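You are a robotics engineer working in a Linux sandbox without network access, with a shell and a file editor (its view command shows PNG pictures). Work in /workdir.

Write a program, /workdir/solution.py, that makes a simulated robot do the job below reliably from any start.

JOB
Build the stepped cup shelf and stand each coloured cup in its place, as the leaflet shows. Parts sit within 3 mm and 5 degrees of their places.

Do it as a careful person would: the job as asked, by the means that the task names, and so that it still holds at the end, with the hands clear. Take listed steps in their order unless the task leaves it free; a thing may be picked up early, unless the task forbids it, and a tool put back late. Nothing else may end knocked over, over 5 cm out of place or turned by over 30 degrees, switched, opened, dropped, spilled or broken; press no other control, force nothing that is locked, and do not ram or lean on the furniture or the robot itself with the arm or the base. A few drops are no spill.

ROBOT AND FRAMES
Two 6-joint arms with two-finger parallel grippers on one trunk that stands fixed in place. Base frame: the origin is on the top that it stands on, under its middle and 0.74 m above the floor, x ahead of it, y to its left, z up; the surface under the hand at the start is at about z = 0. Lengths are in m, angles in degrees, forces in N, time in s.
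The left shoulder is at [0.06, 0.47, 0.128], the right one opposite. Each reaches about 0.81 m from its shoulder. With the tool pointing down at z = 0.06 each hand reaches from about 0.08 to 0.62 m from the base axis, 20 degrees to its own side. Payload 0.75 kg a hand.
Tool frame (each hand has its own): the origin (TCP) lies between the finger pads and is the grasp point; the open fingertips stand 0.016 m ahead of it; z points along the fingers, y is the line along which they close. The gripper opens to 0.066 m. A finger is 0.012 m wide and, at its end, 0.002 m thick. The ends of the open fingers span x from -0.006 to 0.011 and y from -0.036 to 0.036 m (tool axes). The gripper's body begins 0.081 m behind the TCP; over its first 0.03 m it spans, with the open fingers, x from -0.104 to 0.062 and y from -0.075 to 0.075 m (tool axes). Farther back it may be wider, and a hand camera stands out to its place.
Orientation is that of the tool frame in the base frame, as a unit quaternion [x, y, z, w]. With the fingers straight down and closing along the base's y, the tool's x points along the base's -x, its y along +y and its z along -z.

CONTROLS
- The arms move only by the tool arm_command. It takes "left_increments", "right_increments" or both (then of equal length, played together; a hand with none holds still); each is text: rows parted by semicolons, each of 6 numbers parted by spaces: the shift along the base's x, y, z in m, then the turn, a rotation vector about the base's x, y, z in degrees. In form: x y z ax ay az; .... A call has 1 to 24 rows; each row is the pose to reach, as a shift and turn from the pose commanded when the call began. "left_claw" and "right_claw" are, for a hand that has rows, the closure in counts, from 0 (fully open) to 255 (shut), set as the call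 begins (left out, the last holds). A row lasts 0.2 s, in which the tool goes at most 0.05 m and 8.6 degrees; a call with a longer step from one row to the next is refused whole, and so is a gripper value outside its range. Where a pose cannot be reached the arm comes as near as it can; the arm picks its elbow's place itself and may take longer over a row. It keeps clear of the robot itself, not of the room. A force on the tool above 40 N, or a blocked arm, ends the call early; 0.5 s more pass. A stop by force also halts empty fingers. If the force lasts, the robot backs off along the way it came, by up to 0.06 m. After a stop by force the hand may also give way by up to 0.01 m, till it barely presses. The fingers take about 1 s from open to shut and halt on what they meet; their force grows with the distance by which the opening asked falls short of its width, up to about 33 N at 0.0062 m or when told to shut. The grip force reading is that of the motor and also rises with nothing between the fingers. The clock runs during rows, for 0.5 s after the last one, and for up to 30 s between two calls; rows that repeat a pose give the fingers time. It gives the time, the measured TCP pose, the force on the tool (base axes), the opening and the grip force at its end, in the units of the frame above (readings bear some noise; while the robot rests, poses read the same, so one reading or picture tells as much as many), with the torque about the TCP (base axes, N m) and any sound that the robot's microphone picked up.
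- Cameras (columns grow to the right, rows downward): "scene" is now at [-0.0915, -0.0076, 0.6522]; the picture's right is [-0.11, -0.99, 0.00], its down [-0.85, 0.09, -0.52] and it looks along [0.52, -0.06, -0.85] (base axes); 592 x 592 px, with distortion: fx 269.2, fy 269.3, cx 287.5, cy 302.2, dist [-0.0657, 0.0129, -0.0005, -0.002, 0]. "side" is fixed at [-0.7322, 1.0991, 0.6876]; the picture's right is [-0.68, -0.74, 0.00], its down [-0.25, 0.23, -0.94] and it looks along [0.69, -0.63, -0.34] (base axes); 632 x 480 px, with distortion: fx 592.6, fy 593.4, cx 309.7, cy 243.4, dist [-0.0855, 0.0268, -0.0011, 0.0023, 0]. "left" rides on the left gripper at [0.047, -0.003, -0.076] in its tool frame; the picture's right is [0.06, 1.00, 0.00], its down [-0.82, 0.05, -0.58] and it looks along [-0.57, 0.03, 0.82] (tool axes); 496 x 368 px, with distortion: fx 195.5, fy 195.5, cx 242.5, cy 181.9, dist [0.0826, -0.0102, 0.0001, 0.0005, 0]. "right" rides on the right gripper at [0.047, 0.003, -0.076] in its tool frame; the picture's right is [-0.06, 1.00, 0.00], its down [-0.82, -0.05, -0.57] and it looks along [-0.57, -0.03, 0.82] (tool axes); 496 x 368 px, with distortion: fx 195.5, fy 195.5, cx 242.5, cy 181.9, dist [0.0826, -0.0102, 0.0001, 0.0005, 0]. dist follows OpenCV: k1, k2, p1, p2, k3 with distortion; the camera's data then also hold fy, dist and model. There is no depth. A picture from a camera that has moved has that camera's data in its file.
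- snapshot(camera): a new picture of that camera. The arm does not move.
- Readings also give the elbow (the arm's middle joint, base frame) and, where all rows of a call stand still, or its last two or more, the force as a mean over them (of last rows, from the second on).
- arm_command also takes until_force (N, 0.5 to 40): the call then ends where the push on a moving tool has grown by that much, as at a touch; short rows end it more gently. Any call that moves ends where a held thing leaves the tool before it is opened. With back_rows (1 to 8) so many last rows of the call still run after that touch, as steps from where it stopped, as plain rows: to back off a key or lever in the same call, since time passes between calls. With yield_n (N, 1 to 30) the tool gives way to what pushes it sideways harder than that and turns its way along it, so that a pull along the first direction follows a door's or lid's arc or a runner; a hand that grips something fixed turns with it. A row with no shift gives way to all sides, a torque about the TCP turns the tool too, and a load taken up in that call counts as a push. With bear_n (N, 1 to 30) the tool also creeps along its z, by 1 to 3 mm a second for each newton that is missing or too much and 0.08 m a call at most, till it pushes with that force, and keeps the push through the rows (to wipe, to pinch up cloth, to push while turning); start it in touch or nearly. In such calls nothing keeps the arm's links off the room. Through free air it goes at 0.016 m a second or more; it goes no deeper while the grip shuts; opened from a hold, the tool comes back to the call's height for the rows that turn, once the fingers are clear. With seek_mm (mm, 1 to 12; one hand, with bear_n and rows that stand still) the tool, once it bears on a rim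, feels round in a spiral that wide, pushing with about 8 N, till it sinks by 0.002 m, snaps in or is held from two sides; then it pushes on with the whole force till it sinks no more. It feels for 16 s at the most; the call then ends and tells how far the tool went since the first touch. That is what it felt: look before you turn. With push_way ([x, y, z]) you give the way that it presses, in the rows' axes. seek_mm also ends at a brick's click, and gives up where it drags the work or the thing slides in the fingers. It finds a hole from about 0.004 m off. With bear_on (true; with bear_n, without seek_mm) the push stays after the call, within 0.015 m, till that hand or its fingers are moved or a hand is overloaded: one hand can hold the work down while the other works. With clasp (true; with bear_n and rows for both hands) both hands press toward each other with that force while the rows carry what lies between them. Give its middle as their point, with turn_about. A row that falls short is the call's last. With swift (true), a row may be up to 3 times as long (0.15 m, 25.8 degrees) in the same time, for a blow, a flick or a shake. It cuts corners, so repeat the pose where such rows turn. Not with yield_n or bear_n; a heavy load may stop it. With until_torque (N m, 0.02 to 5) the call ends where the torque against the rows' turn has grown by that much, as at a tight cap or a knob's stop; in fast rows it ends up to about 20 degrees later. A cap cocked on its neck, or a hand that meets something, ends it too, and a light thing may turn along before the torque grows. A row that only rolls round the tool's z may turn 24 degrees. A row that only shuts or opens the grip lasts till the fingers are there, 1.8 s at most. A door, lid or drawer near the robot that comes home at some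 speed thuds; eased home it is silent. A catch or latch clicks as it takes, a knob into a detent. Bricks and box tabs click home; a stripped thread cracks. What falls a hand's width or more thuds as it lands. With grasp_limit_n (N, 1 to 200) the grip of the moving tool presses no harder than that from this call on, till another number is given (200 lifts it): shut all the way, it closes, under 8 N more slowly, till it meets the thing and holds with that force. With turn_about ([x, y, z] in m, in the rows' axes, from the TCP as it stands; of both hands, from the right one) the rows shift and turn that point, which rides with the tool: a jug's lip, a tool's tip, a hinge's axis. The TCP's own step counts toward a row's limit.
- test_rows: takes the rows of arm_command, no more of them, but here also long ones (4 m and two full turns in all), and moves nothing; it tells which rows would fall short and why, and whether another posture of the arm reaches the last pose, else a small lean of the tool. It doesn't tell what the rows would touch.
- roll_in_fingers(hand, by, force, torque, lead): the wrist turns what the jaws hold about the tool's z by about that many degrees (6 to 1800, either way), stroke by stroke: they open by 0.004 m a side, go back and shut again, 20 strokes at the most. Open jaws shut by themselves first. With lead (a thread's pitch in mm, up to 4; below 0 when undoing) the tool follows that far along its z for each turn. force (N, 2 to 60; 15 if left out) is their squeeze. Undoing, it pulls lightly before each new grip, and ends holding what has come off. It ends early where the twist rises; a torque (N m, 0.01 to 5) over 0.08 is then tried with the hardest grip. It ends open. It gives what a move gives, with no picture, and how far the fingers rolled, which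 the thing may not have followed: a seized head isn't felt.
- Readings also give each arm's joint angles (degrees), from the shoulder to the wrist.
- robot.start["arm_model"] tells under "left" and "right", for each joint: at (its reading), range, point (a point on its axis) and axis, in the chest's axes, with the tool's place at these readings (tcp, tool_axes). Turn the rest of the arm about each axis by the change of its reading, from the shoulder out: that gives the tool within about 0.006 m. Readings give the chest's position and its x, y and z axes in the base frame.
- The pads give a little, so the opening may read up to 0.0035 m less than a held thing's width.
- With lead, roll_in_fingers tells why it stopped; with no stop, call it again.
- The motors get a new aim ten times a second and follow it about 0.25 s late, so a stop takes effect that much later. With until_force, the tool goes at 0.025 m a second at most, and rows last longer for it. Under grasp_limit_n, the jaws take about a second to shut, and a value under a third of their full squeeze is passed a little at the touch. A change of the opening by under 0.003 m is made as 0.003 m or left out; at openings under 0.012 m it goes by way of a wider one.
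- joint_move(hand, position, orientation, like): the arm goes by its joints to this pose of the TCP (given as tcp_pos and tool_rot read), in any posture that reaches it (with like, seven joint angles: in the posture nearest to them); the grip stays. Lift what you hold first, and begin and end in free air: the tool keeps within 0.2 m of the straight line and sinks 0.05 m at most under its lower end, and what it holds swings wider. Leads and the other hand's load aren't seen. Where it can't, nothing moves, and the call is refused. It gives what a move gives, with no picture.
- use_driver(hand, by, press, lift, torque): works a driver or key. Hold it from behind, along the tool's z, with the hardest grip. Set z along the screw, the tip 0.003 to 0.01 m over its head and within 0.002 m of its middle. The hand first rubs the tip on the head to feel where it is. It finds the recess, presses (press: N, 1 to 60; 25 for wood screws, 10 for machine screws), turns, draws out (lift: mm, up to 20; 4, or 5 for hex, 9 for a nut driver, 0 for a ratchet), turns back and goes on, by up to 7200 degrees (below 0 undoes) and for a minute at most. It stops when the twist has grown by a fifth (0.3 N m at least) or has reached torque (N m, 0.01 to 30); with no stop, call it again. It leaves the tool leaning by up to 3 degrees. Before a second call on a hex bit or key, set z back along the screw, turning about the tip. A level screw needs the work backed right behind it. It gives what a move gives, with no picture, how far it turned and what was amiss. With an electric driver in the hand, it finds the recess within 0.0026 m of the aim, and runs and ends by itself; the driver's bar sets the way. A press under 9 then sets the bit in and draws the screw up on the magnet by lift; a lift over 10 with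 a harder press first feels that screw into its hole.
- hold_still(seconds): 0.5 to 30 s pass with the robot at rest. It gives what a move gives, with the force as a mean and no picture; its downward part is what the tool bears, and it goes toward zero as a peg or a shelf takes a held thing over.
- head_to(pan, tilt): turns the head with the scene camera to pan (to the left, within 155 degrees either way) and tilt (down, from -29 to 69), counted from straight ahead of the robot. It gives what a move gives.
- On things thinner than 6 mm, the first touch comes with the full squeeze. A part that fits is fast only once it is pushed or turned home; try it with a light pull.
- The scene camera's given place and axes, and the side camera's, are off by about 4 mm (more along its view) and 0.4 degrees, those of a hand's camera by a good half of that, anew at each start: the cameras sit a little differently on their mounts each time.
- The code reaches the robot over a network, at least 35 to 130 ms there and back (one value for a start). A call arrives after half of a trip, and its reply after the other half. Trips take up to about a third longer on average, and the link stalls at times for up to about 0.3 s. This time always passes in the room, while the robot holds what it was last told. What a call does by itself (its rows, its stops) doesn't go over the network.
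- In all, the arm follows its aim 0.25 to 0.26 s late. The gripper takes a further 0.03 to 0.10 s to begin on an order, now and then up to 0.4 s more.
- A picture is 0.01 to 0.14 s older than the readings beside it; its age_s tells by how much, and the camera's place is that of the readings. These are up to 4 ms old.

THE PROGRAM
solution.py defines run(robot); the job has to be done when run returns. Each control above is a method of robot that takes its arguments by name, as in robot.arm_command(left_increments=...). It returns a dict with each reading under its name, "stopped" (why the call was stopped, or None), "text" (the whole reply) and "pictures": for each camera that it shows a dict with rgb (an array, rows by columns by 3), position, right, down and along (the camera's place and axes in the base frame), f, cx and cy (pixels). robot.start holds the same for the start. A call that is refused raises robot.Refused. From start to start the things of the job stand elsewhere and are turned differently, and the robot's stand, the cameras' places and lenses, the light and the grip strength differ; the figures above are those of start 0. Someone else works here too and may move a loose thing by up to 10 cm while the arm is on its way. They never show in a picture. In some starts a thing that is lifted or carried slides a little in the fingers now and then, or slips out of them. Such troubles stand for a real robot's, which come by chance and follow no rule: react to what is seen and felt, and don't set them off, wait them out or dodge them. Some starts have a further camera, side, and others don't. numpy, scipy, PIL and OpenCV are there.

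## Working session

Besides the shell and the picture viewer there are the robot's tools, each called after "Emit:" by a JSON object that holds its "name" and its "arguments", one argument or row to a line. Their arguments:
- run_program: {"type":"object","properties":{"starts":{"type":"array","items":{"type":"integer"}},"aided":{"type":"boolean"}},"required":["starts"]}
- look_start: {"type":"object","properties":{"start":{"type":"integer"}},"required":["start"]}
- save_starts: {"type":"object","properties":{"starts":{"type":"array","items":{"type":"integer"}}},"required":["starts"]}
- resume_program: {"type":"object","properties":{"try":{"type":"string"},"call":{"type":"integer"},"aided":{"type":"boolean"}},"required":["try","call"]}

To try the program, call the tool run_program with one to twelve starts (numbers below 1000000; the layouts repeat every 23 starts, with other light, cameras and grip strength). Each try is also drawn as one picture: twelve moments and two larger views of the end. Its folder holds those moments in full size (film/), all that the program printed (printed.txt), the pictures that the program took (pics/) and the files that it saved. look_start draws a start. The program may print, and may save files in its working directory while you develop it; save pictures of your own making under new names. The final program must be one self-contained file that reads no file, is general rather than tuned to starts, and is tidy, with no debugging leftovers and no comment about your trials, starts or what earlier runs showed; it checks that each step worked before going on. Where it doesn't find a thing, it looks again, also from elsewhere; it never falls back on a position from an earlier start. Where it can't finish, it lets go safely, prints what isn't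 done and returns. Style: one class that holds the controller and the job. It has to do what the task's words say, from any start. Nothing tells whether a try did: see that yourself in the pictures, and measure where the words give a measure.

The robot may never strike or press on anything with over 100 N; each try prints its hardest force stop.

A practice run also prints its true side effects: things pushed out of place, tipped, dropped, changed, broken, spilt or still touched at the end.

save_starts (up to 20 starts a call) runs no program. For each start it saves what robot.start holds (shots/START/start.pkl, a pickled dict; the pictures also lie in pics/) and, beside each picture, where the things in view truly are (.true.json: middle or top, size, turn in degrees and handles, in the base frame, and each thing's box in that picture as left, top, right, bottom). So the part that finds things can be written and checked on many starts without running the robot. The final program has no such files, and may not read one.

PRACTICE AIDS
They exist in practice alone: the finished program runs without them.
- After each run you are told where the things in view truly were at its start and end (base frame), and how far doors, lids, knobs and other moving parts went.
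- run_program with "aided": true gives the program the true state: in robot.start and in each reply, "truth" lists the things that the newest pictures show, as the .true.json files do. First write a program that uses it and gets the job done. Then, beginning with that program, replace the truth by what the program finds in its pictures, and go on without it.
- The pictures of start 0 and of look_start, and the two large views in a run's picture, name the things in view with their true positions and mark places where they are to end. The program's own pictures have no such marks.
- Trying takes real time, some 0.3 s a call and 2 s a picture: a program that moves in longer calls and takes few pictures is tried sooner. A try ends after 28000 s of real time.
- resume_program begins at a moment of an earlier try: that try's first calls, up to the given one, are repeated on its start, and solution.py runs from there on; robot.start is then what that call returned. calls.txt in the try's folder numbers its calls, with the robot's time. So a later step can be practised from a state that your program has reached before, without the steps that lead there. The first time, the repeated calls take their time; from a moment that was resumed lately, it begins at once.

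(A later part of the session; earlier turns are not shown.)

```bash
cd /workdir; cat /tmp/bash_jobs.1000/3c3bff9f16bb/rc /tmp/bash_jobs.1000/3c3bff9f16bb/stdout 2>/dev/null; ps aux | grep t1 | head; cat v/p1.txt v/p2.txt; cat v/o1.txt v/o2.txt | cut -c1-330 | head -30; wc -l core.py; ls src
```

```text
0
10 |le 35/20 41/13 |pl 88/57 53/22 e9 o5,11 |lo 82/58 81/58 e17 o15,6 |up 67/48 e6 |me 87/46 86/45 e14 o8,1 |sh 85/45 |bl 56/47 e4 |re 17/36 20/24 MISSED |gr 76/44 e7 |ye 62/47 e7 |wh 61/61 63/52 |wh 63/52 e3 7s
19 |le 51/79 |pl 84/53 85/48 e5 o4,6 |lo 84/65 68/24 e7 o16,6 |up 40/13 31/10 MISSED |me 77/41 77/41 e11 o-0,4 |sh 82/50 |bl 53/53 e6 |re 59/58 e3 |gr 66/43 e8 |ye 55/33 e1 |wh 50/44 55/38 |wh 55/38 57/16 e11 6s
2 |up 69/45 e5 |me 80/57 e3 o9,-1 
12 |up 65/38 e8 |me 61/56 62/54 e11 o5,-4 
19 |up 40/13 31/10 MISSED |me 77/41 77/41 e11 o-0,4 
0: blu>l0(40,160)e1.0 whi>l10(220,260)e1.0 Sr13c2.1 [200,35] | uL20 uL20 uL20 wL0 bL0 lR10 uL20 uL10 uL20 gL0!0.4 yL0 mR30 uL10 uL10 rL10!0.4 sR40 wL0 78s
1: lon>l20(40,180)e1.0 lon>l10(40,180)e1.0 lon>l10(40,180)e1.0 lon>l10(40,180)e1.0 lon>l10(40,180)e1.0 lon>l10(40,180)e1.0 lon>l10(40,180)e1.0 lon>l10(40,180)e1.0 lon>l10(40,180)e1.0 lon>l10(40,180)e1.0 lon>l10(40,180)e1.0 lon>l10(40,180)e1.0 [319,-21] gre>r30(440,-100)e1.0 | uL20 uL20 uL40!0.4 wR10!0.4 bL10!0.4 lL10 uL10 uL20 uL40!0.5 gR0 yL0 mR30 uL20 uL30 rL40!0.2 sR40 wL20!0.4 44s
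2: sho>r10(80,-160)e1.0 blu>l10(220,260)e1.0 yel>l10(60,160)e1.0 Sl13c1.4 [180,35] | uL20 uL20 uL20 wL40!0.3 bL0 lR0 uL20 uL20 uL20 gL0 yL0!0.5 mR20 uL10 uL10 rL10!0.4 sR40 wL0 66s
3: sho>r10(80,-260)e1.0 blu>l10(180,260)e1.0 Sl13c0.8 [200,35] | uL20 uL10 uL20 wL10!0.4 bL0 lR0 uL10 uL20 uL20 gL10!0.4 yL0!0.5 mR30 uL20 uL10 rL10!0.4 sR40 wL0 29s
4: blu>l10(240,260)e1.0 red>r10(80,-120)e1.0 whi>l10(80,120)e1.0 Sl13c1.0 [200,35] | uL20 uL20 uL20 wL0 bL0 lR0 uL10 uL20 uL20 gL10!0.4 yR10!0.4 mR30 uL10 uL10 rR0 sR30 wL0 114s
5: blu>l10(80,120)e1.0 yel>l10(440,80)e1.0 Sl13c1.8 [200,65] | uL20 uL20 uL20 wL0 bL0 lR10 uL10 uL20 uL10 gL0 yL0 mR20!0.3 uL20 uL10 rL0 sR20 wL20!0.4 70s
6: yel>l10(80,220)e1.0 whi>l10(220,260)e1.0 Sr13c7.7 [200,35] | uL20 uL20 uL20 wL0 bL0 lR10 uL10 uL10 uL20 gL40!0.1 yL0 mR-20 uL10 uL10 rL10!0.4 sR40 wL0 56s
7: lon>r10(60,-200)e1.0 red>r10(40,-300)e1.0 whi>l10(40,140)e1.0 whi>r10(240,-480)e1.0 Sl13c2.6 [160,35] | uL20 uL20 uL20 wR0 bL0 lR10 uL10 uL20 uL20 gL0 yL0 mR20 uL10 uL10 rR0 sR30 wL0 58s
8: FAIL no way to move the long part aside 1s
9: Sl13c1.5 [160,35] | uL20 uL20 uL20 wL0 bL0 lR-30 uL10 uL10 uL20 gL0 yL0 mR-30 uL10 uL10 rL10!0.4 sR30 wL0 9s
12: yel>l10(40,140)e1.0 Sl13c1.7 [160,65] | uL20 uL20 uL20 wL0 bR0 lR10 uL20 uL30 uL20 gL0 yL0!0.5 mR10!0.3 uL10 uL10 rL0 sR20 wL10!0.4 43s
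13: gre>l10(380,80)e1.0 Sr13c2.8 [160,65] | uL20 uL10 uL20 wL30!0.4 bL0 lR10 uL10 uL20 uL10 gL0 yL0!0.5 mR40!0.4 uL20 uL10 rL0!0.5 sR20 wL10!0.4 34s
14: sho>l20(60,120)e0.7 Sr13c1.0 [200,35] | uL20 uL20 uL20 wL0 bL0 lR10 uL20 uL10 uL20 gL10!0.4 yL0 mR30 uL10 uL10 rL10!0.4 sL0 wL0 11s
15: red>l10(80,120)e1.0 gre>l10(40,240)e1.0 yel>r10(240,-180)e1.0 Sl13c0.8 [200,65] lon>r20(360,40)e0.6 | uL20 uL20 uL0 wL0 bL0 lL10 uL20 uL10 uL20 gL0 yR0 mR40!0.4 uL20 uL10 rL0!0.5 sR20 wL10!0.4 87s
16: Sl13c0.5 [200,65] | uL20 uL20 uL20 wL0 bR10!0.4 lR10 uL10 uL20 uL10 gL0 yL0 mR-10!0.3 uL20 uL10 rL0 sR20 wL10!0.4 10s
17: blu>l10(80,120)e1.0 Sr13c0.7 [200,35] | uL20 uL20 uL20 wL40!0.2 bL0 lR0 uL20 uL10 uL20 gL0 yL0 mR10!0.5 uL10 uL10 rL10!0.4 sR40 wL0 45s
18: whi>l10(40,140)e1.0 Sr13c3.0 [180,35] | uL20 uL20 uL20 wL0 bL0!0.5 lR-30 uL10 uL10 uL20 gR0!0.5 yL20!0.4 mR-30 uL10 uL10 rL10!0.4 sR40 wL10!0.4 45s
agent     3323  0.0  0.0   4320  2652 ?        S    07:38   0:00 grep t1
0: blu>l0(40,160)e1.0 whi>l10(220,260)e1.0 Sr13c2.1 [200,35] | uL20 uL20 uL20 wL0 bL0 lR10 uL20 uL10 uL20 gL0!0.4 yL0 mR30 uL10 uL10 rL10!0.4 sR40 wL0 78s
1: lon>l20(40,180)e1.0 lon>l10(40,180)e1.0 lon>l10(40,180)e1.0 lon>l10(40,180)e1.0 lon>l10(40,180)e1.0 lon>l10(40,180)e1.0 lon>l10(40,180)e1.0 lon>l10(40,180)e1.0 lon>l10(40,180)e1.0 lon>l10(40,180)e1.0 lon>l10(40,180)e1.0 lon>l10(40,180)e1.0 [319,-21] gre>r30(440,-100)e1.0 | uL20 uL20 uL40!0.4 wR10!0.4 bL10!0.4 lL10 uL10 uL20 uL40!0.5 gR0 yL0 mR30 uL20 uL30 rL40!0.2 sR40 wL20!0.4 44s
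2: sho>r10(80,-160)e1.0 blu>l10(220,260)e1.0 yel>l10(60,160)e1.0 Sl13c1.4 [180,35] | uL20 uL20 uL20 wL40!0.3 bL0 lR0 uL20 uL20 uL20 gL0 yL0!0.5 mR20 uL10 uL10 rL10!0.4 sR40 wL0 66s
3: sho>r10(80,-260)e1.0 blu>l10(180,260)e1.0 Sl13c0.8 [200,35] | uL20 uL10 uL20 wL10!0.4 bL0 lR0 uL10 uL20 uL20 gL10!0.4 yL0!0.5 mR30 uL20 uL10 rL10!0.4 sR40 wL0 29s
4: blu>l10(240,260)e1.0 red>r10(80,-120)e1.0 whi>l10(80,120)e1.0 Sl13c1.0 [200,35] | uL20 uL20 uL20 wL0 bL0 lR0 uL10 uL20 uL20 gL10!0.4 yR10!0.4 mR30 uL10 uL10 rR0 sR30 wL0 114s
5: blu>l10(80,120)e1.0 yel>l10(440,80)e1.0 Sl13c1.8 [200,65] | uL20 uL20 uL20 wL0 bL0 lR10 uL10 uL20 uL10 gL0 yL0 mR20!0.3 uL20 uL10 rL0 sR20 wL20!0.4 70s
6: yel>l10(80,220)e1.0 whi>l10(220,260)e1.0 Sr13c7.7 [200,35] | uL20 uL20 uL20 wL0 bL0 lR10 uL10 uL10 uL20 gL40!0.1 yL0 mR-20 uL10 uL10 rL10!0.4 sR40 wL0 56s
7: lon>r10(60,-200)e1.0 red>r10(40,-300)e1.0 whi>l10(40,140)e1.0 whi>r10(240,-480)e1.0 Sl13c2.6 [160,35] | uL20 uL20 uL20 wR0 bL0 lR10 uL10 uL20 uL20 gL0 yL0 mR20 uL10 uL10 rR0 sR30 wL0 58s
8: FAIL no way to move the long part aside 1s
9: Sl13c1.5 [160,35] | uL20 uL20 uL20 wL0 bL0 lR-30 uL10 uL10 uL20 gL0 yL0 mR-30 uL10 uL10 rL10!0.4 sR30 wL0 9s
12: yel>l10(40,140)e1.0 Sl13c1.7 [160,65] | uL20 uL20 uL20 wL0 bR0 lR10 uL20 uL30 uL20 gL0 yL0!0.5 mR10!0.3 uL10 uL10 rL0 sR20 wL10!0.4 43s
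13: gre>l10(380,80)e1.0 Sr13c2.8 [160,65] | uL20 uL10 uL20 wL30!0.4 bL0 lR10 uL10 uL20 uL10 gL0 yL0!0.5 mR40!0.4 uL20 uL10 rL0!0.5 sR20 wL10!0.4 34s
14: sho>l20(60,120)e0.7 Sr13c1.0 [200,35] | uL20 uL20 uL20 wL0 bL0 lR10 uL20 uL10 uL20 gL10!0.4 yL0 mR30 uL10 uL10 rL10!0.4 sL0 wL0 11s
15: red>l10(80,120)e1.0 gre>l10(40,240)e1.0 yel>r10(240,-180)e1.0 Sl13c0.8 [200,65] lon>r20(360,40)e0.6 | uL20 uL20 uL0 wL0 bL0 lL10 uL20 uL10 uL20 gL0 yR0 mR40!0.4 uL20 uL10 rL0!0.5 sR20 wL10!0.4 87s
16: Sl13c0.5 [200,65] | uL20 uL20 uL20 wL0 bR10!0.4 lR10 uL10 uL20 uL10 gL0 yL0 mR-10!0.3 uL20 uL10 rL0 sR20 wL10!0.4 10s
17: blu>l10(80,120)e1.0 Sr13c0.7 [200,35] | uL20 uL20 uL20 wL40!0.2 bL0 lR0 uL20 uL10 uL20 gL0 yL0 mR10!0.5 uL10 uL10 rL10!0.4 sR40 wL0 45s
18: whi>l10(40,140)e1.0 Sr13c3.0 [180,35] | uL20 uL20 uL20 wL0 bL0!0.5 lR-30 uL10 uL10 uL20 gR0!0.5 yL20!0.4 mR-30 uL10 uL10 rL10!0.4 sR40 wL10!0.4 45s
0 |le 47/79 46/79 |pl 87/56 53/26 e11 o10,4 |lo 79/60 78/57 e9 o3,5 |up 68/43 e13 |me 76/56 76/54 e13 o1,-1 |sh 85/70 |bl 69/61 e11 |re 63/57 e14 |gr 66/50 e12 |ye 66/46 e12 |wh 66/48 59/48 e13 |wh 59/48 51/4 6s
1 |le 49/80 |pl 87/51 87/51 e6 o4,9 |lo 83/51 82/51 e8 o8,14 |up 62/43 e7 |me 86/37 86/36 e9 o-0,14 |sh 77/49 |bl 53/54 e8 |re 57/57 e5 |gr 62/53 e4 |ye 65/40 e6 |wh 65/55 59/49 e5 |wh 59/49 55/16 5s
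2 |le 47/80 46/81 |pl 85/60 54/14 e4 o5,9 |lo 79/64 79/60 e6 o7,12 |up 69/45 e5 |me 80/57 e3 o9,-1 |sh 84/70 |bl 66/34 e6 |re 53/58 e7 |gr 66/45 e7 |ye 63/43 e7 |wh 69/58 59/47 e7 |wh 59/47 6s
3 |le 52/77 |pl 87/57 52/23 e5 o5,8 |lo 81/63 81/61 e9 o7,4 |up 71/38 e7 |me 82/30 e9 o-1,6 |sh 82/67 |bl 69/61 e4 |re 60/59 e2 |gr 59/55 e3 |ye 60/43 e2 |wh 58/45 58/40 |wh 58/40 58/11 e9 4s
4 |le 47/78 47/25 |pl 83/56 81/56 e6 o3,7 |lo 72/54 72/41 e16 o2,0 |up 64/36 40/12 e6 |me 80/49 78/48 e8 o1,5 |sh 83/58 |bl 59/46 e6 |re 56/56 e4 |gr 52/51 e7 |ye 43/23 e13 |wh 60/48 54/46 e5 |wh 54/46 58/7 6s
5 |le 48/80 47/81 |pl 89/62 88/61 e12 o11,5 |lo 83/67 81/60 e15 o13,8 |up 65/45 30/10 e12 |me 79/57 e16 o4,1 |sh 81/40 79/38 |bl 68/48 e10 |re 55/48 e11 |gr 62/48 e9 |ye 61/34 e10 |wh 62/53 61/41 e12 |wh 61/41 43/6 7s
6 |le 52/79 51/79 |pl 86/58 87/57 e3 o6,14 |lo 86/67 87/64 e9 o21,10 |up 61/49 e2 |me 85/55 e14 o13,1 |sh 84/63 |bl 62/49 e3 |re 53/52 e3 |gr 60/46 e4 |ye 64/33 e2 |wh 68/51 63/44 |wh 63/44 e2 6s
7 |le 48/80 47/36 |pl 84/57 55/16 e2 o3,7 |lo 85/42 85/42 e6 o2,8 |up 63/43 e5 |me 74/34 73/32 e5 o-0,1 |sh 78/64 |bl 62/60 e4 |re 59/52 e2 |gr 64/43 e6 |ye 63/43 e5 |wh 73/52 65/54 |wh 65/54 54/8 e2 6s
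8 |le 52/81 |pl 87/55 86/56 e1 o4,10 |lo 87/72 87/71 e11 o18,8 |up 70/41 e3 |me 86/48 85/46 e3 o1,5 |sh 85/55 |bl 54/50 e2 |re 61/44 e3 |gr 58/51 e2 |ye 65/41 e4 |wh 58/55 64/45 |wh 64/45 47/15 e3 6s
9 |le 48/80 47/80 |pl 89/51 88/51 e3 o6,12 |lo 81/66 81/65 e7 o19,9 |up 69/46 e4 |me 80/39 80/36 e4 o-1,6 |sh 81/56 82/49 |bl 57/52 e2 |re 61/41 e1 |gr 65/44 e6 |ye 66/41 e1 |wh 66/47 55/43 e2 |wh 55/43 6s
cannot find: red
10 |le 35/20 41/13 |pl 88/57 53/22 e9 o5,11 |lo 82/58 81/58 e17 o15,6 |up 67/48 e6 |me 87/46 86/45 e14 o8,1 |sh 85/45 |bl 56/47 e4 |re 17/36 20/24 MISSED |gr 76/44 e7 |ye 62/47 e7 |wh 61/61 63/52 |wh 63/52 e3 7s
11 |le 48/77 |pl 82/56 77/57 e4 o11,5 |lo 80/63 72/30 e12 o8,7 |up 63/40 e7 |me 80/61 80/60 e7 o8,-1 |sh 85/61 |bl 55/47 e6 |re 55/56 e2 |gr 62/41 e8 |ye 59/32 e3 |wh 63/54 70/43 e2 |wh 70/43 58/13 6s
12 |le 46/79 |pl 86/58 84/58 e10 o10,5 |lo 82/59 80/59 e8 o11,7 |up 65/38 e8 |me 61/56 62/54 e11 o5,-4 |sh 80/46 |bl 59/63 e9 |re 58/54 e9 |gr 66/44 e9 |ye 60/42 e9 |wh 56/50 61/45 |wh 61/45 48/18 e16 6s
13 |le 54/78 |pl 85/48 85/48 e7 o2,8 |lo 80/60 80/60 e9 o8,7 |up 72/41 e11 |me 76/40 76/39 e10 o-1,1 |sh 80/49 82/47 |bl 53/46 e12 |re 58/53 e7 |gr 65/44 e6 |ye 58/25 e7 |wh 67/54 57/31 e5 |wh 57/31 53/14 6s
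14 |le 51/38 50/16 |pl 85/48 54/12 e3 o4,8 |lo 84/61 84/58 e3 o8,10 |up 62/34 e5 |me 82/49 82/48 e6 o-0,3 |sh 78/59 78/59 |bl 63/39 e2 |re 57/58 e2 |gr 56/48 e3 |ye 65/43 e4 |wh 65/46 62/38 e6 |wh 62/38 58/5 5s
15 |le 52/77 |pl 87/59 87/59 e5 o8,5 |lo 72/52 72/51 e8 o2,4 |up 65/39 38/11 e8 |me 78/45 78/39 e12 o-1,4 |sh 84/58 |bl 62/49 e6 |re 60/62 e6 |gr 66/55 e6 |ye 64/46 e4 |wh 60/49 50/31 e6 |wh 50/31 49/10 5s
16 |le 49/80 48/80 |pl 80/54 69/6 e7 o8,4 |lo 84/62 83/63 e9 o6,12 |up 59/37 e5 |me 82/57 81/57 e24 o1,-2 |sh 82/38 |bl 56/52 e6 |re 52/52 e4 |gr 61/34 e4 |ye 63/33 e7 |wh 60/45 57/43 e5 |wh 57/43 57/5 6s
17 |le 52/78 |pl 88/49 80/47 e7 o5,11 |lo 83/64 74/21 e9 o17,6 |up 69/38 e12 |me 83/25 80/23 e8 o-4,5 |sh 84/50 |bl 69/54 e9 |re 56/54 e8 |gr 64/30 e8 |ye 65/31 e6 |wh 58/37 58/30 |wh 58/30 e16 6s
18 |le 49/80 50/44 |pl 87/64 50/23 e8 o10,3 |lo 79/66 77/67 e5 o13,8 |up 66/45 35/10 e7 |me 77/36 77/36 e2 o-1,10 |sh 81/48 |bl 62/50 e9 |re 55/52 e8 |gr 66/44 e4 |ye 64/39 e3 |wh 69/54 70/46 e5 |wh 70/46 54/13 7s
cannot find: upright
19 |le 51/79 |pl 84/53 85/48 e5 o4,6 |lo 84/65 68/24 e7 o16,6 |up 40/13 31/10 MISSED |me 77/41 77/41 e11 o-0,4 |sh 82/50 |bl 53/53 e6 |re 59/58 e3 |gr 66/43 e8 |ye 55/33 e1 |wh 50/44 55/38 |wh 55/38 57/16 e11 6s
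20 |le 50/80 |pl 87/55 86/55 e2 o5,9 |lo 87/67 85/67 e6 o16,7 |up 69/43 e3 |me 81/34 e5 o-2,8 |sh 85/54 |bl 71/49 e3 |re 62/56 e4 |gr 60/57 e2 |ye 61/48 e4 |wh 61/46 56/39 |wh 56/39 43/11 e2 6s
21 |le 50/79 49/28 |pl 84/55 84/51 e11 o5,8 |lo 80/57 80/55 e15 o4,6 |up 68/37 e9 |me 77/48 77/45 e15 o-0,2 |sh 81/65 |bl 59/59 e10 |re 57/54 e11 |gr 55/52 e13 |ye 63/32 e14 |wh 60/50 58/46 |wh 58/46 52/3 e5 7s
22 |le 47/80 |pl 84/58 84/57 e8 o3,8 |lo 85/60 83/61 e8 o11,5 |up 65/43 e10 |me 77/55 76/53 e11 o2,-2 |sh 77/47 |bl 62/62 e7 |re 57/56 e6 |gr 66/49 e10 |ye 66/47 e6 |wh 58/53 59/41 |wh 59/41 55/24 e14 7s
1067 core.py
a_head.py
b_init.py
c_vision.py
d_survey.py
e_arm.py
f_plan.py
g_job.py
```

```bash
cd /workdir && ls && wc -l src/*.py && cat src/a_head.py src/b_init.py
```

```text
base.py
base2.py
cal7.pkl
core.py
crop.py
dev.py
fing.py
fit.py
geo.py
kin.py
leaf.py
leaf2.py
mm.py
mont.py
mot.py
pics
rect1.py
runs
shots
solution.py
src
start0
t1.py
t10.py
t11.py
t12.py
t2.py
t3.py
t4.py
t5.py
t6.py
t7.py
t8.py
t9.py
tr.py
v
  111 src/a_head.py
   14 src/b_init.py
  209 src/c_vision.py
  155 src/d_survey.py
  243 src/e_arm.py
  116 src/f_plan.py
  219 src/g_job.py
 1067 total
"""Builds the stepped cup shelf and stands the cups in their places.

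Lengths are in mm and angles in degrees; a pose is a 4 x 4 matrix in the base frame.
"""
from functools import reduce
from itertools import chain, permutations, product
from types import SimpleNamespace as Record

import cv2
import numpy as np
from numpy.linalg import inv, norm
from scipy.spatial import ConvexHull, cKDTree
from scipy.spatial.transform import Rotation

# The leaflet: what goes where along the plinth, and on which tier, in order.
STEPS = (("upright", -132, 0), ("upright", -30, 0), ("upright", 132, 0), ("white", 51, 0), ("blue", -81, 0),
         ("long", 0, 1), ("upright", -110, 1), ("upright", 20, 1), ("upright", 110, 1),
         ("green", 65, 1), ("yellow", -45, 1),
         ("medium", 0, 2), ("upright", -88, 2), ("upright", -8, 2), ("red", 65, 2),
         ("short", -48, 3), ("white", -48, 3))
TIER = 68
PLINTH_SLOTS = (-132, -30, 132)
BOARDS = {"long": (290, (-132, -110, -30, 20, 110, 132)), "medium": (246, (-110, -88, -8, 20, 110)),
          "short": (110, (-40, 40))}
CUPS = ("blue", "red", "green", "yellow", "white")
CUP_PROFILE = ((10.5, -15.5), (13.0, -9.5), (17.5, -1.5), (20.3, 8.5), (21.5, 15.5))

# The mix of the red, green and blue shares that tells a material from its surroundings,
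# and by how much it exceeds the table's.
TINTS = {"wood": ((1, -2, 1), 0.13), "white": ((-1, -1, 2), 0.3), "blue": ((-1, -1, 2), 0.9),
         "green": ((-2, 2, 0), 0.55), "yellow": ((1, 1, -2), 0.35), "red": ((2, -2, 0), 0.9)}

# The arm: each joint's link and axis, its range with a margin, and the lag that friction causes.
LINKS = (((0, 0, 0), 2), ((0, 0, 0), 1), ((59.55, 0, 300), 1), ((0, 0, 200), 2), ((0, 0, 100), 1), ((0, 0, 199.8), 2))
JOINT_RANGE = np.array([(-150, 150), (-90, 70), (36, 168), (-110, 110), (15, 122), (-172, 172)]).T
FRICTION = np.array([0.22, 0.65, 0.5, 0.2, 0.18, 0.3])
OPENING = 66
HOVER = 50
CUP_GRIP = 14
SITE_X = (160, 180, 200)
PARKING = (280, 480, 300)
# How far each joint's reading may be off, and by how much that may change from one picture to the next.
JOINT_DOUBT, JOINT_DRIFT = (0.6, 0.4, 0.4, 2.5, 2.5, 2.5), (0.03, 0.05, 0.05, 0.05, 0.05, 0.05)

# One finger, from the plane of its pad outward: what it may hide, and the outline of its tip.
FINGER_SHADE = (((-8, -1, 19), (8, -1, 19), (8, 4, 19), (-8, 4, 19), (22, -1, -45), (22, 42, -45),
                 (-20, -1, -45), (-20, 42, -45), (-20, 2, -75), (-20, 40, -75)),
                ((30, 3, -52), (30, 30, -52), (26, 3, -43), (26, 30, -43), (30, 3, -62), (30, 30, -62),
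                 (0, 3, -78), (0, 32, -78), (0, 3, -43), (0, 30, -43)))
FINGER_BODY = ((-3, 9, 2, 16), (-7, 12, 11, 1), (-13, 16, 23, -20), (-20, 22, 38, -45), (-20, 30, 42, -65))
FINGER_TIP = ((9, 22.5, -5), (8.4, 0, 16), (-2.2, 0, 16), (-9, 1.85, -5))

# The map of the table.
CELL = 3
MAP_X, MAP_Y = np.meshgrid(np.arange(-90, 750, CELL), np.arange(-840, 660, CELL), indexing="ij")


def pose(x=0, y=0, z=0, rx=0, ry=0, rz=0):
    """The pose with this shift and this rotation vector."""
    matrix = np.eye(4)
    matrix[:3, :3] = cv2.Rodrigues(np.radians([rx, ry, rz]))[0]
    matrix[:3, 3] = x, y, z
    return matrix


def numbers(matrix):
    """The shift and the rotation vector of a pose."""
    return np.r_[matrix[:3, 3], Rotation.from_matrix(matrix[:3, :3]).as_rotvec(degrees=True)]


def moved(matrix, points):
    return np.asarray(points) @ matrix[:3, :3].T + matrix[:3, 3]


def heading(matrix):
    return np.degrees(np.arctan2(matrix[1, 0], matrix[0, 0]))


def between(start, end, shift, turn):
    """Poses along the straight way from one pose to another, no more than this shift and turn apart."""
    way, spin = (end - start)[:3, 3], numbers(inv(start) @ end)[3:]
    count = 1 + int(max(norm(way) / shift, norm(spin) / turn))
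    return [pose(*way * share) @ start @ pose(0, 0, 0, *spin * share) for share in np.arange(1, count + 1) / count]


def grid(*ranges):
    return np.array(list(product(*ranges)), float)


def ring(radius, z, count=12):
    angle = np.linspace(0, 2 * np.pi, count, endpoint=False)
    return np.c_[radius * np.cos(angle), radius * np.sin(angle), np.full(count, z)]


def drum(radius, height):
    return np.vstack([ring(radius, 0), ring(radius, height)])


def solid(points):
    """The planes that bound the convex hull of the points."""
    return np.unique(ConvexHull(points).equations.round(5), axis=0)


# Points on the gripper's body, in the tool's frame, and on the forearm.
GRIPPER_BODY = np.vstack([grid(np.linspace(-45, 62, 8), np.linspace(-75, 75, 7), (-81,)),
                          grid(np.linspace(-104, 62, 7), (-45, -15, 15, 45), (-85, -111)),
                          grid((-104, -45, 10, 70), (-55, 0, 55), (-150,)), ring(45, -200, 8)])
FOREARM = np.vstack([ring(38, z, 8) for z in (100, 50, 0, -60, -120)])


class ShelfBuilder:
    """Looks, plans and moves the two arms till the shelf stands."""

    def __init__(self, robot):
        self.robot = robot
        self.shapes = self.make_shapes()
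        self.arms = [self.make_arm("left", 1), self.make_arm("right", -1)]
        self.plinth = Record(kind="plinth", state="built", pose=pose(z=12), step=None)
        self.parts = [Record(kind=kind, state="fixed", pose=pose(x, y), step=None)
                      for kind, x, y in (("post", 0, 0), ("foot", 60, 470), ("foot", 60, -470))]
        self.walls = np.zeros((0, 3))
        self.table = self.bare = self.clutter = self.site = None
        # The uncertainty of both arms' joint offsets and of the shelf's shift and turn.
        self.covariance = np.diag(np.r_[JOINT_DOUBT, JOINT_DOUBT, 8, 8, 1.5] ** 2)
```

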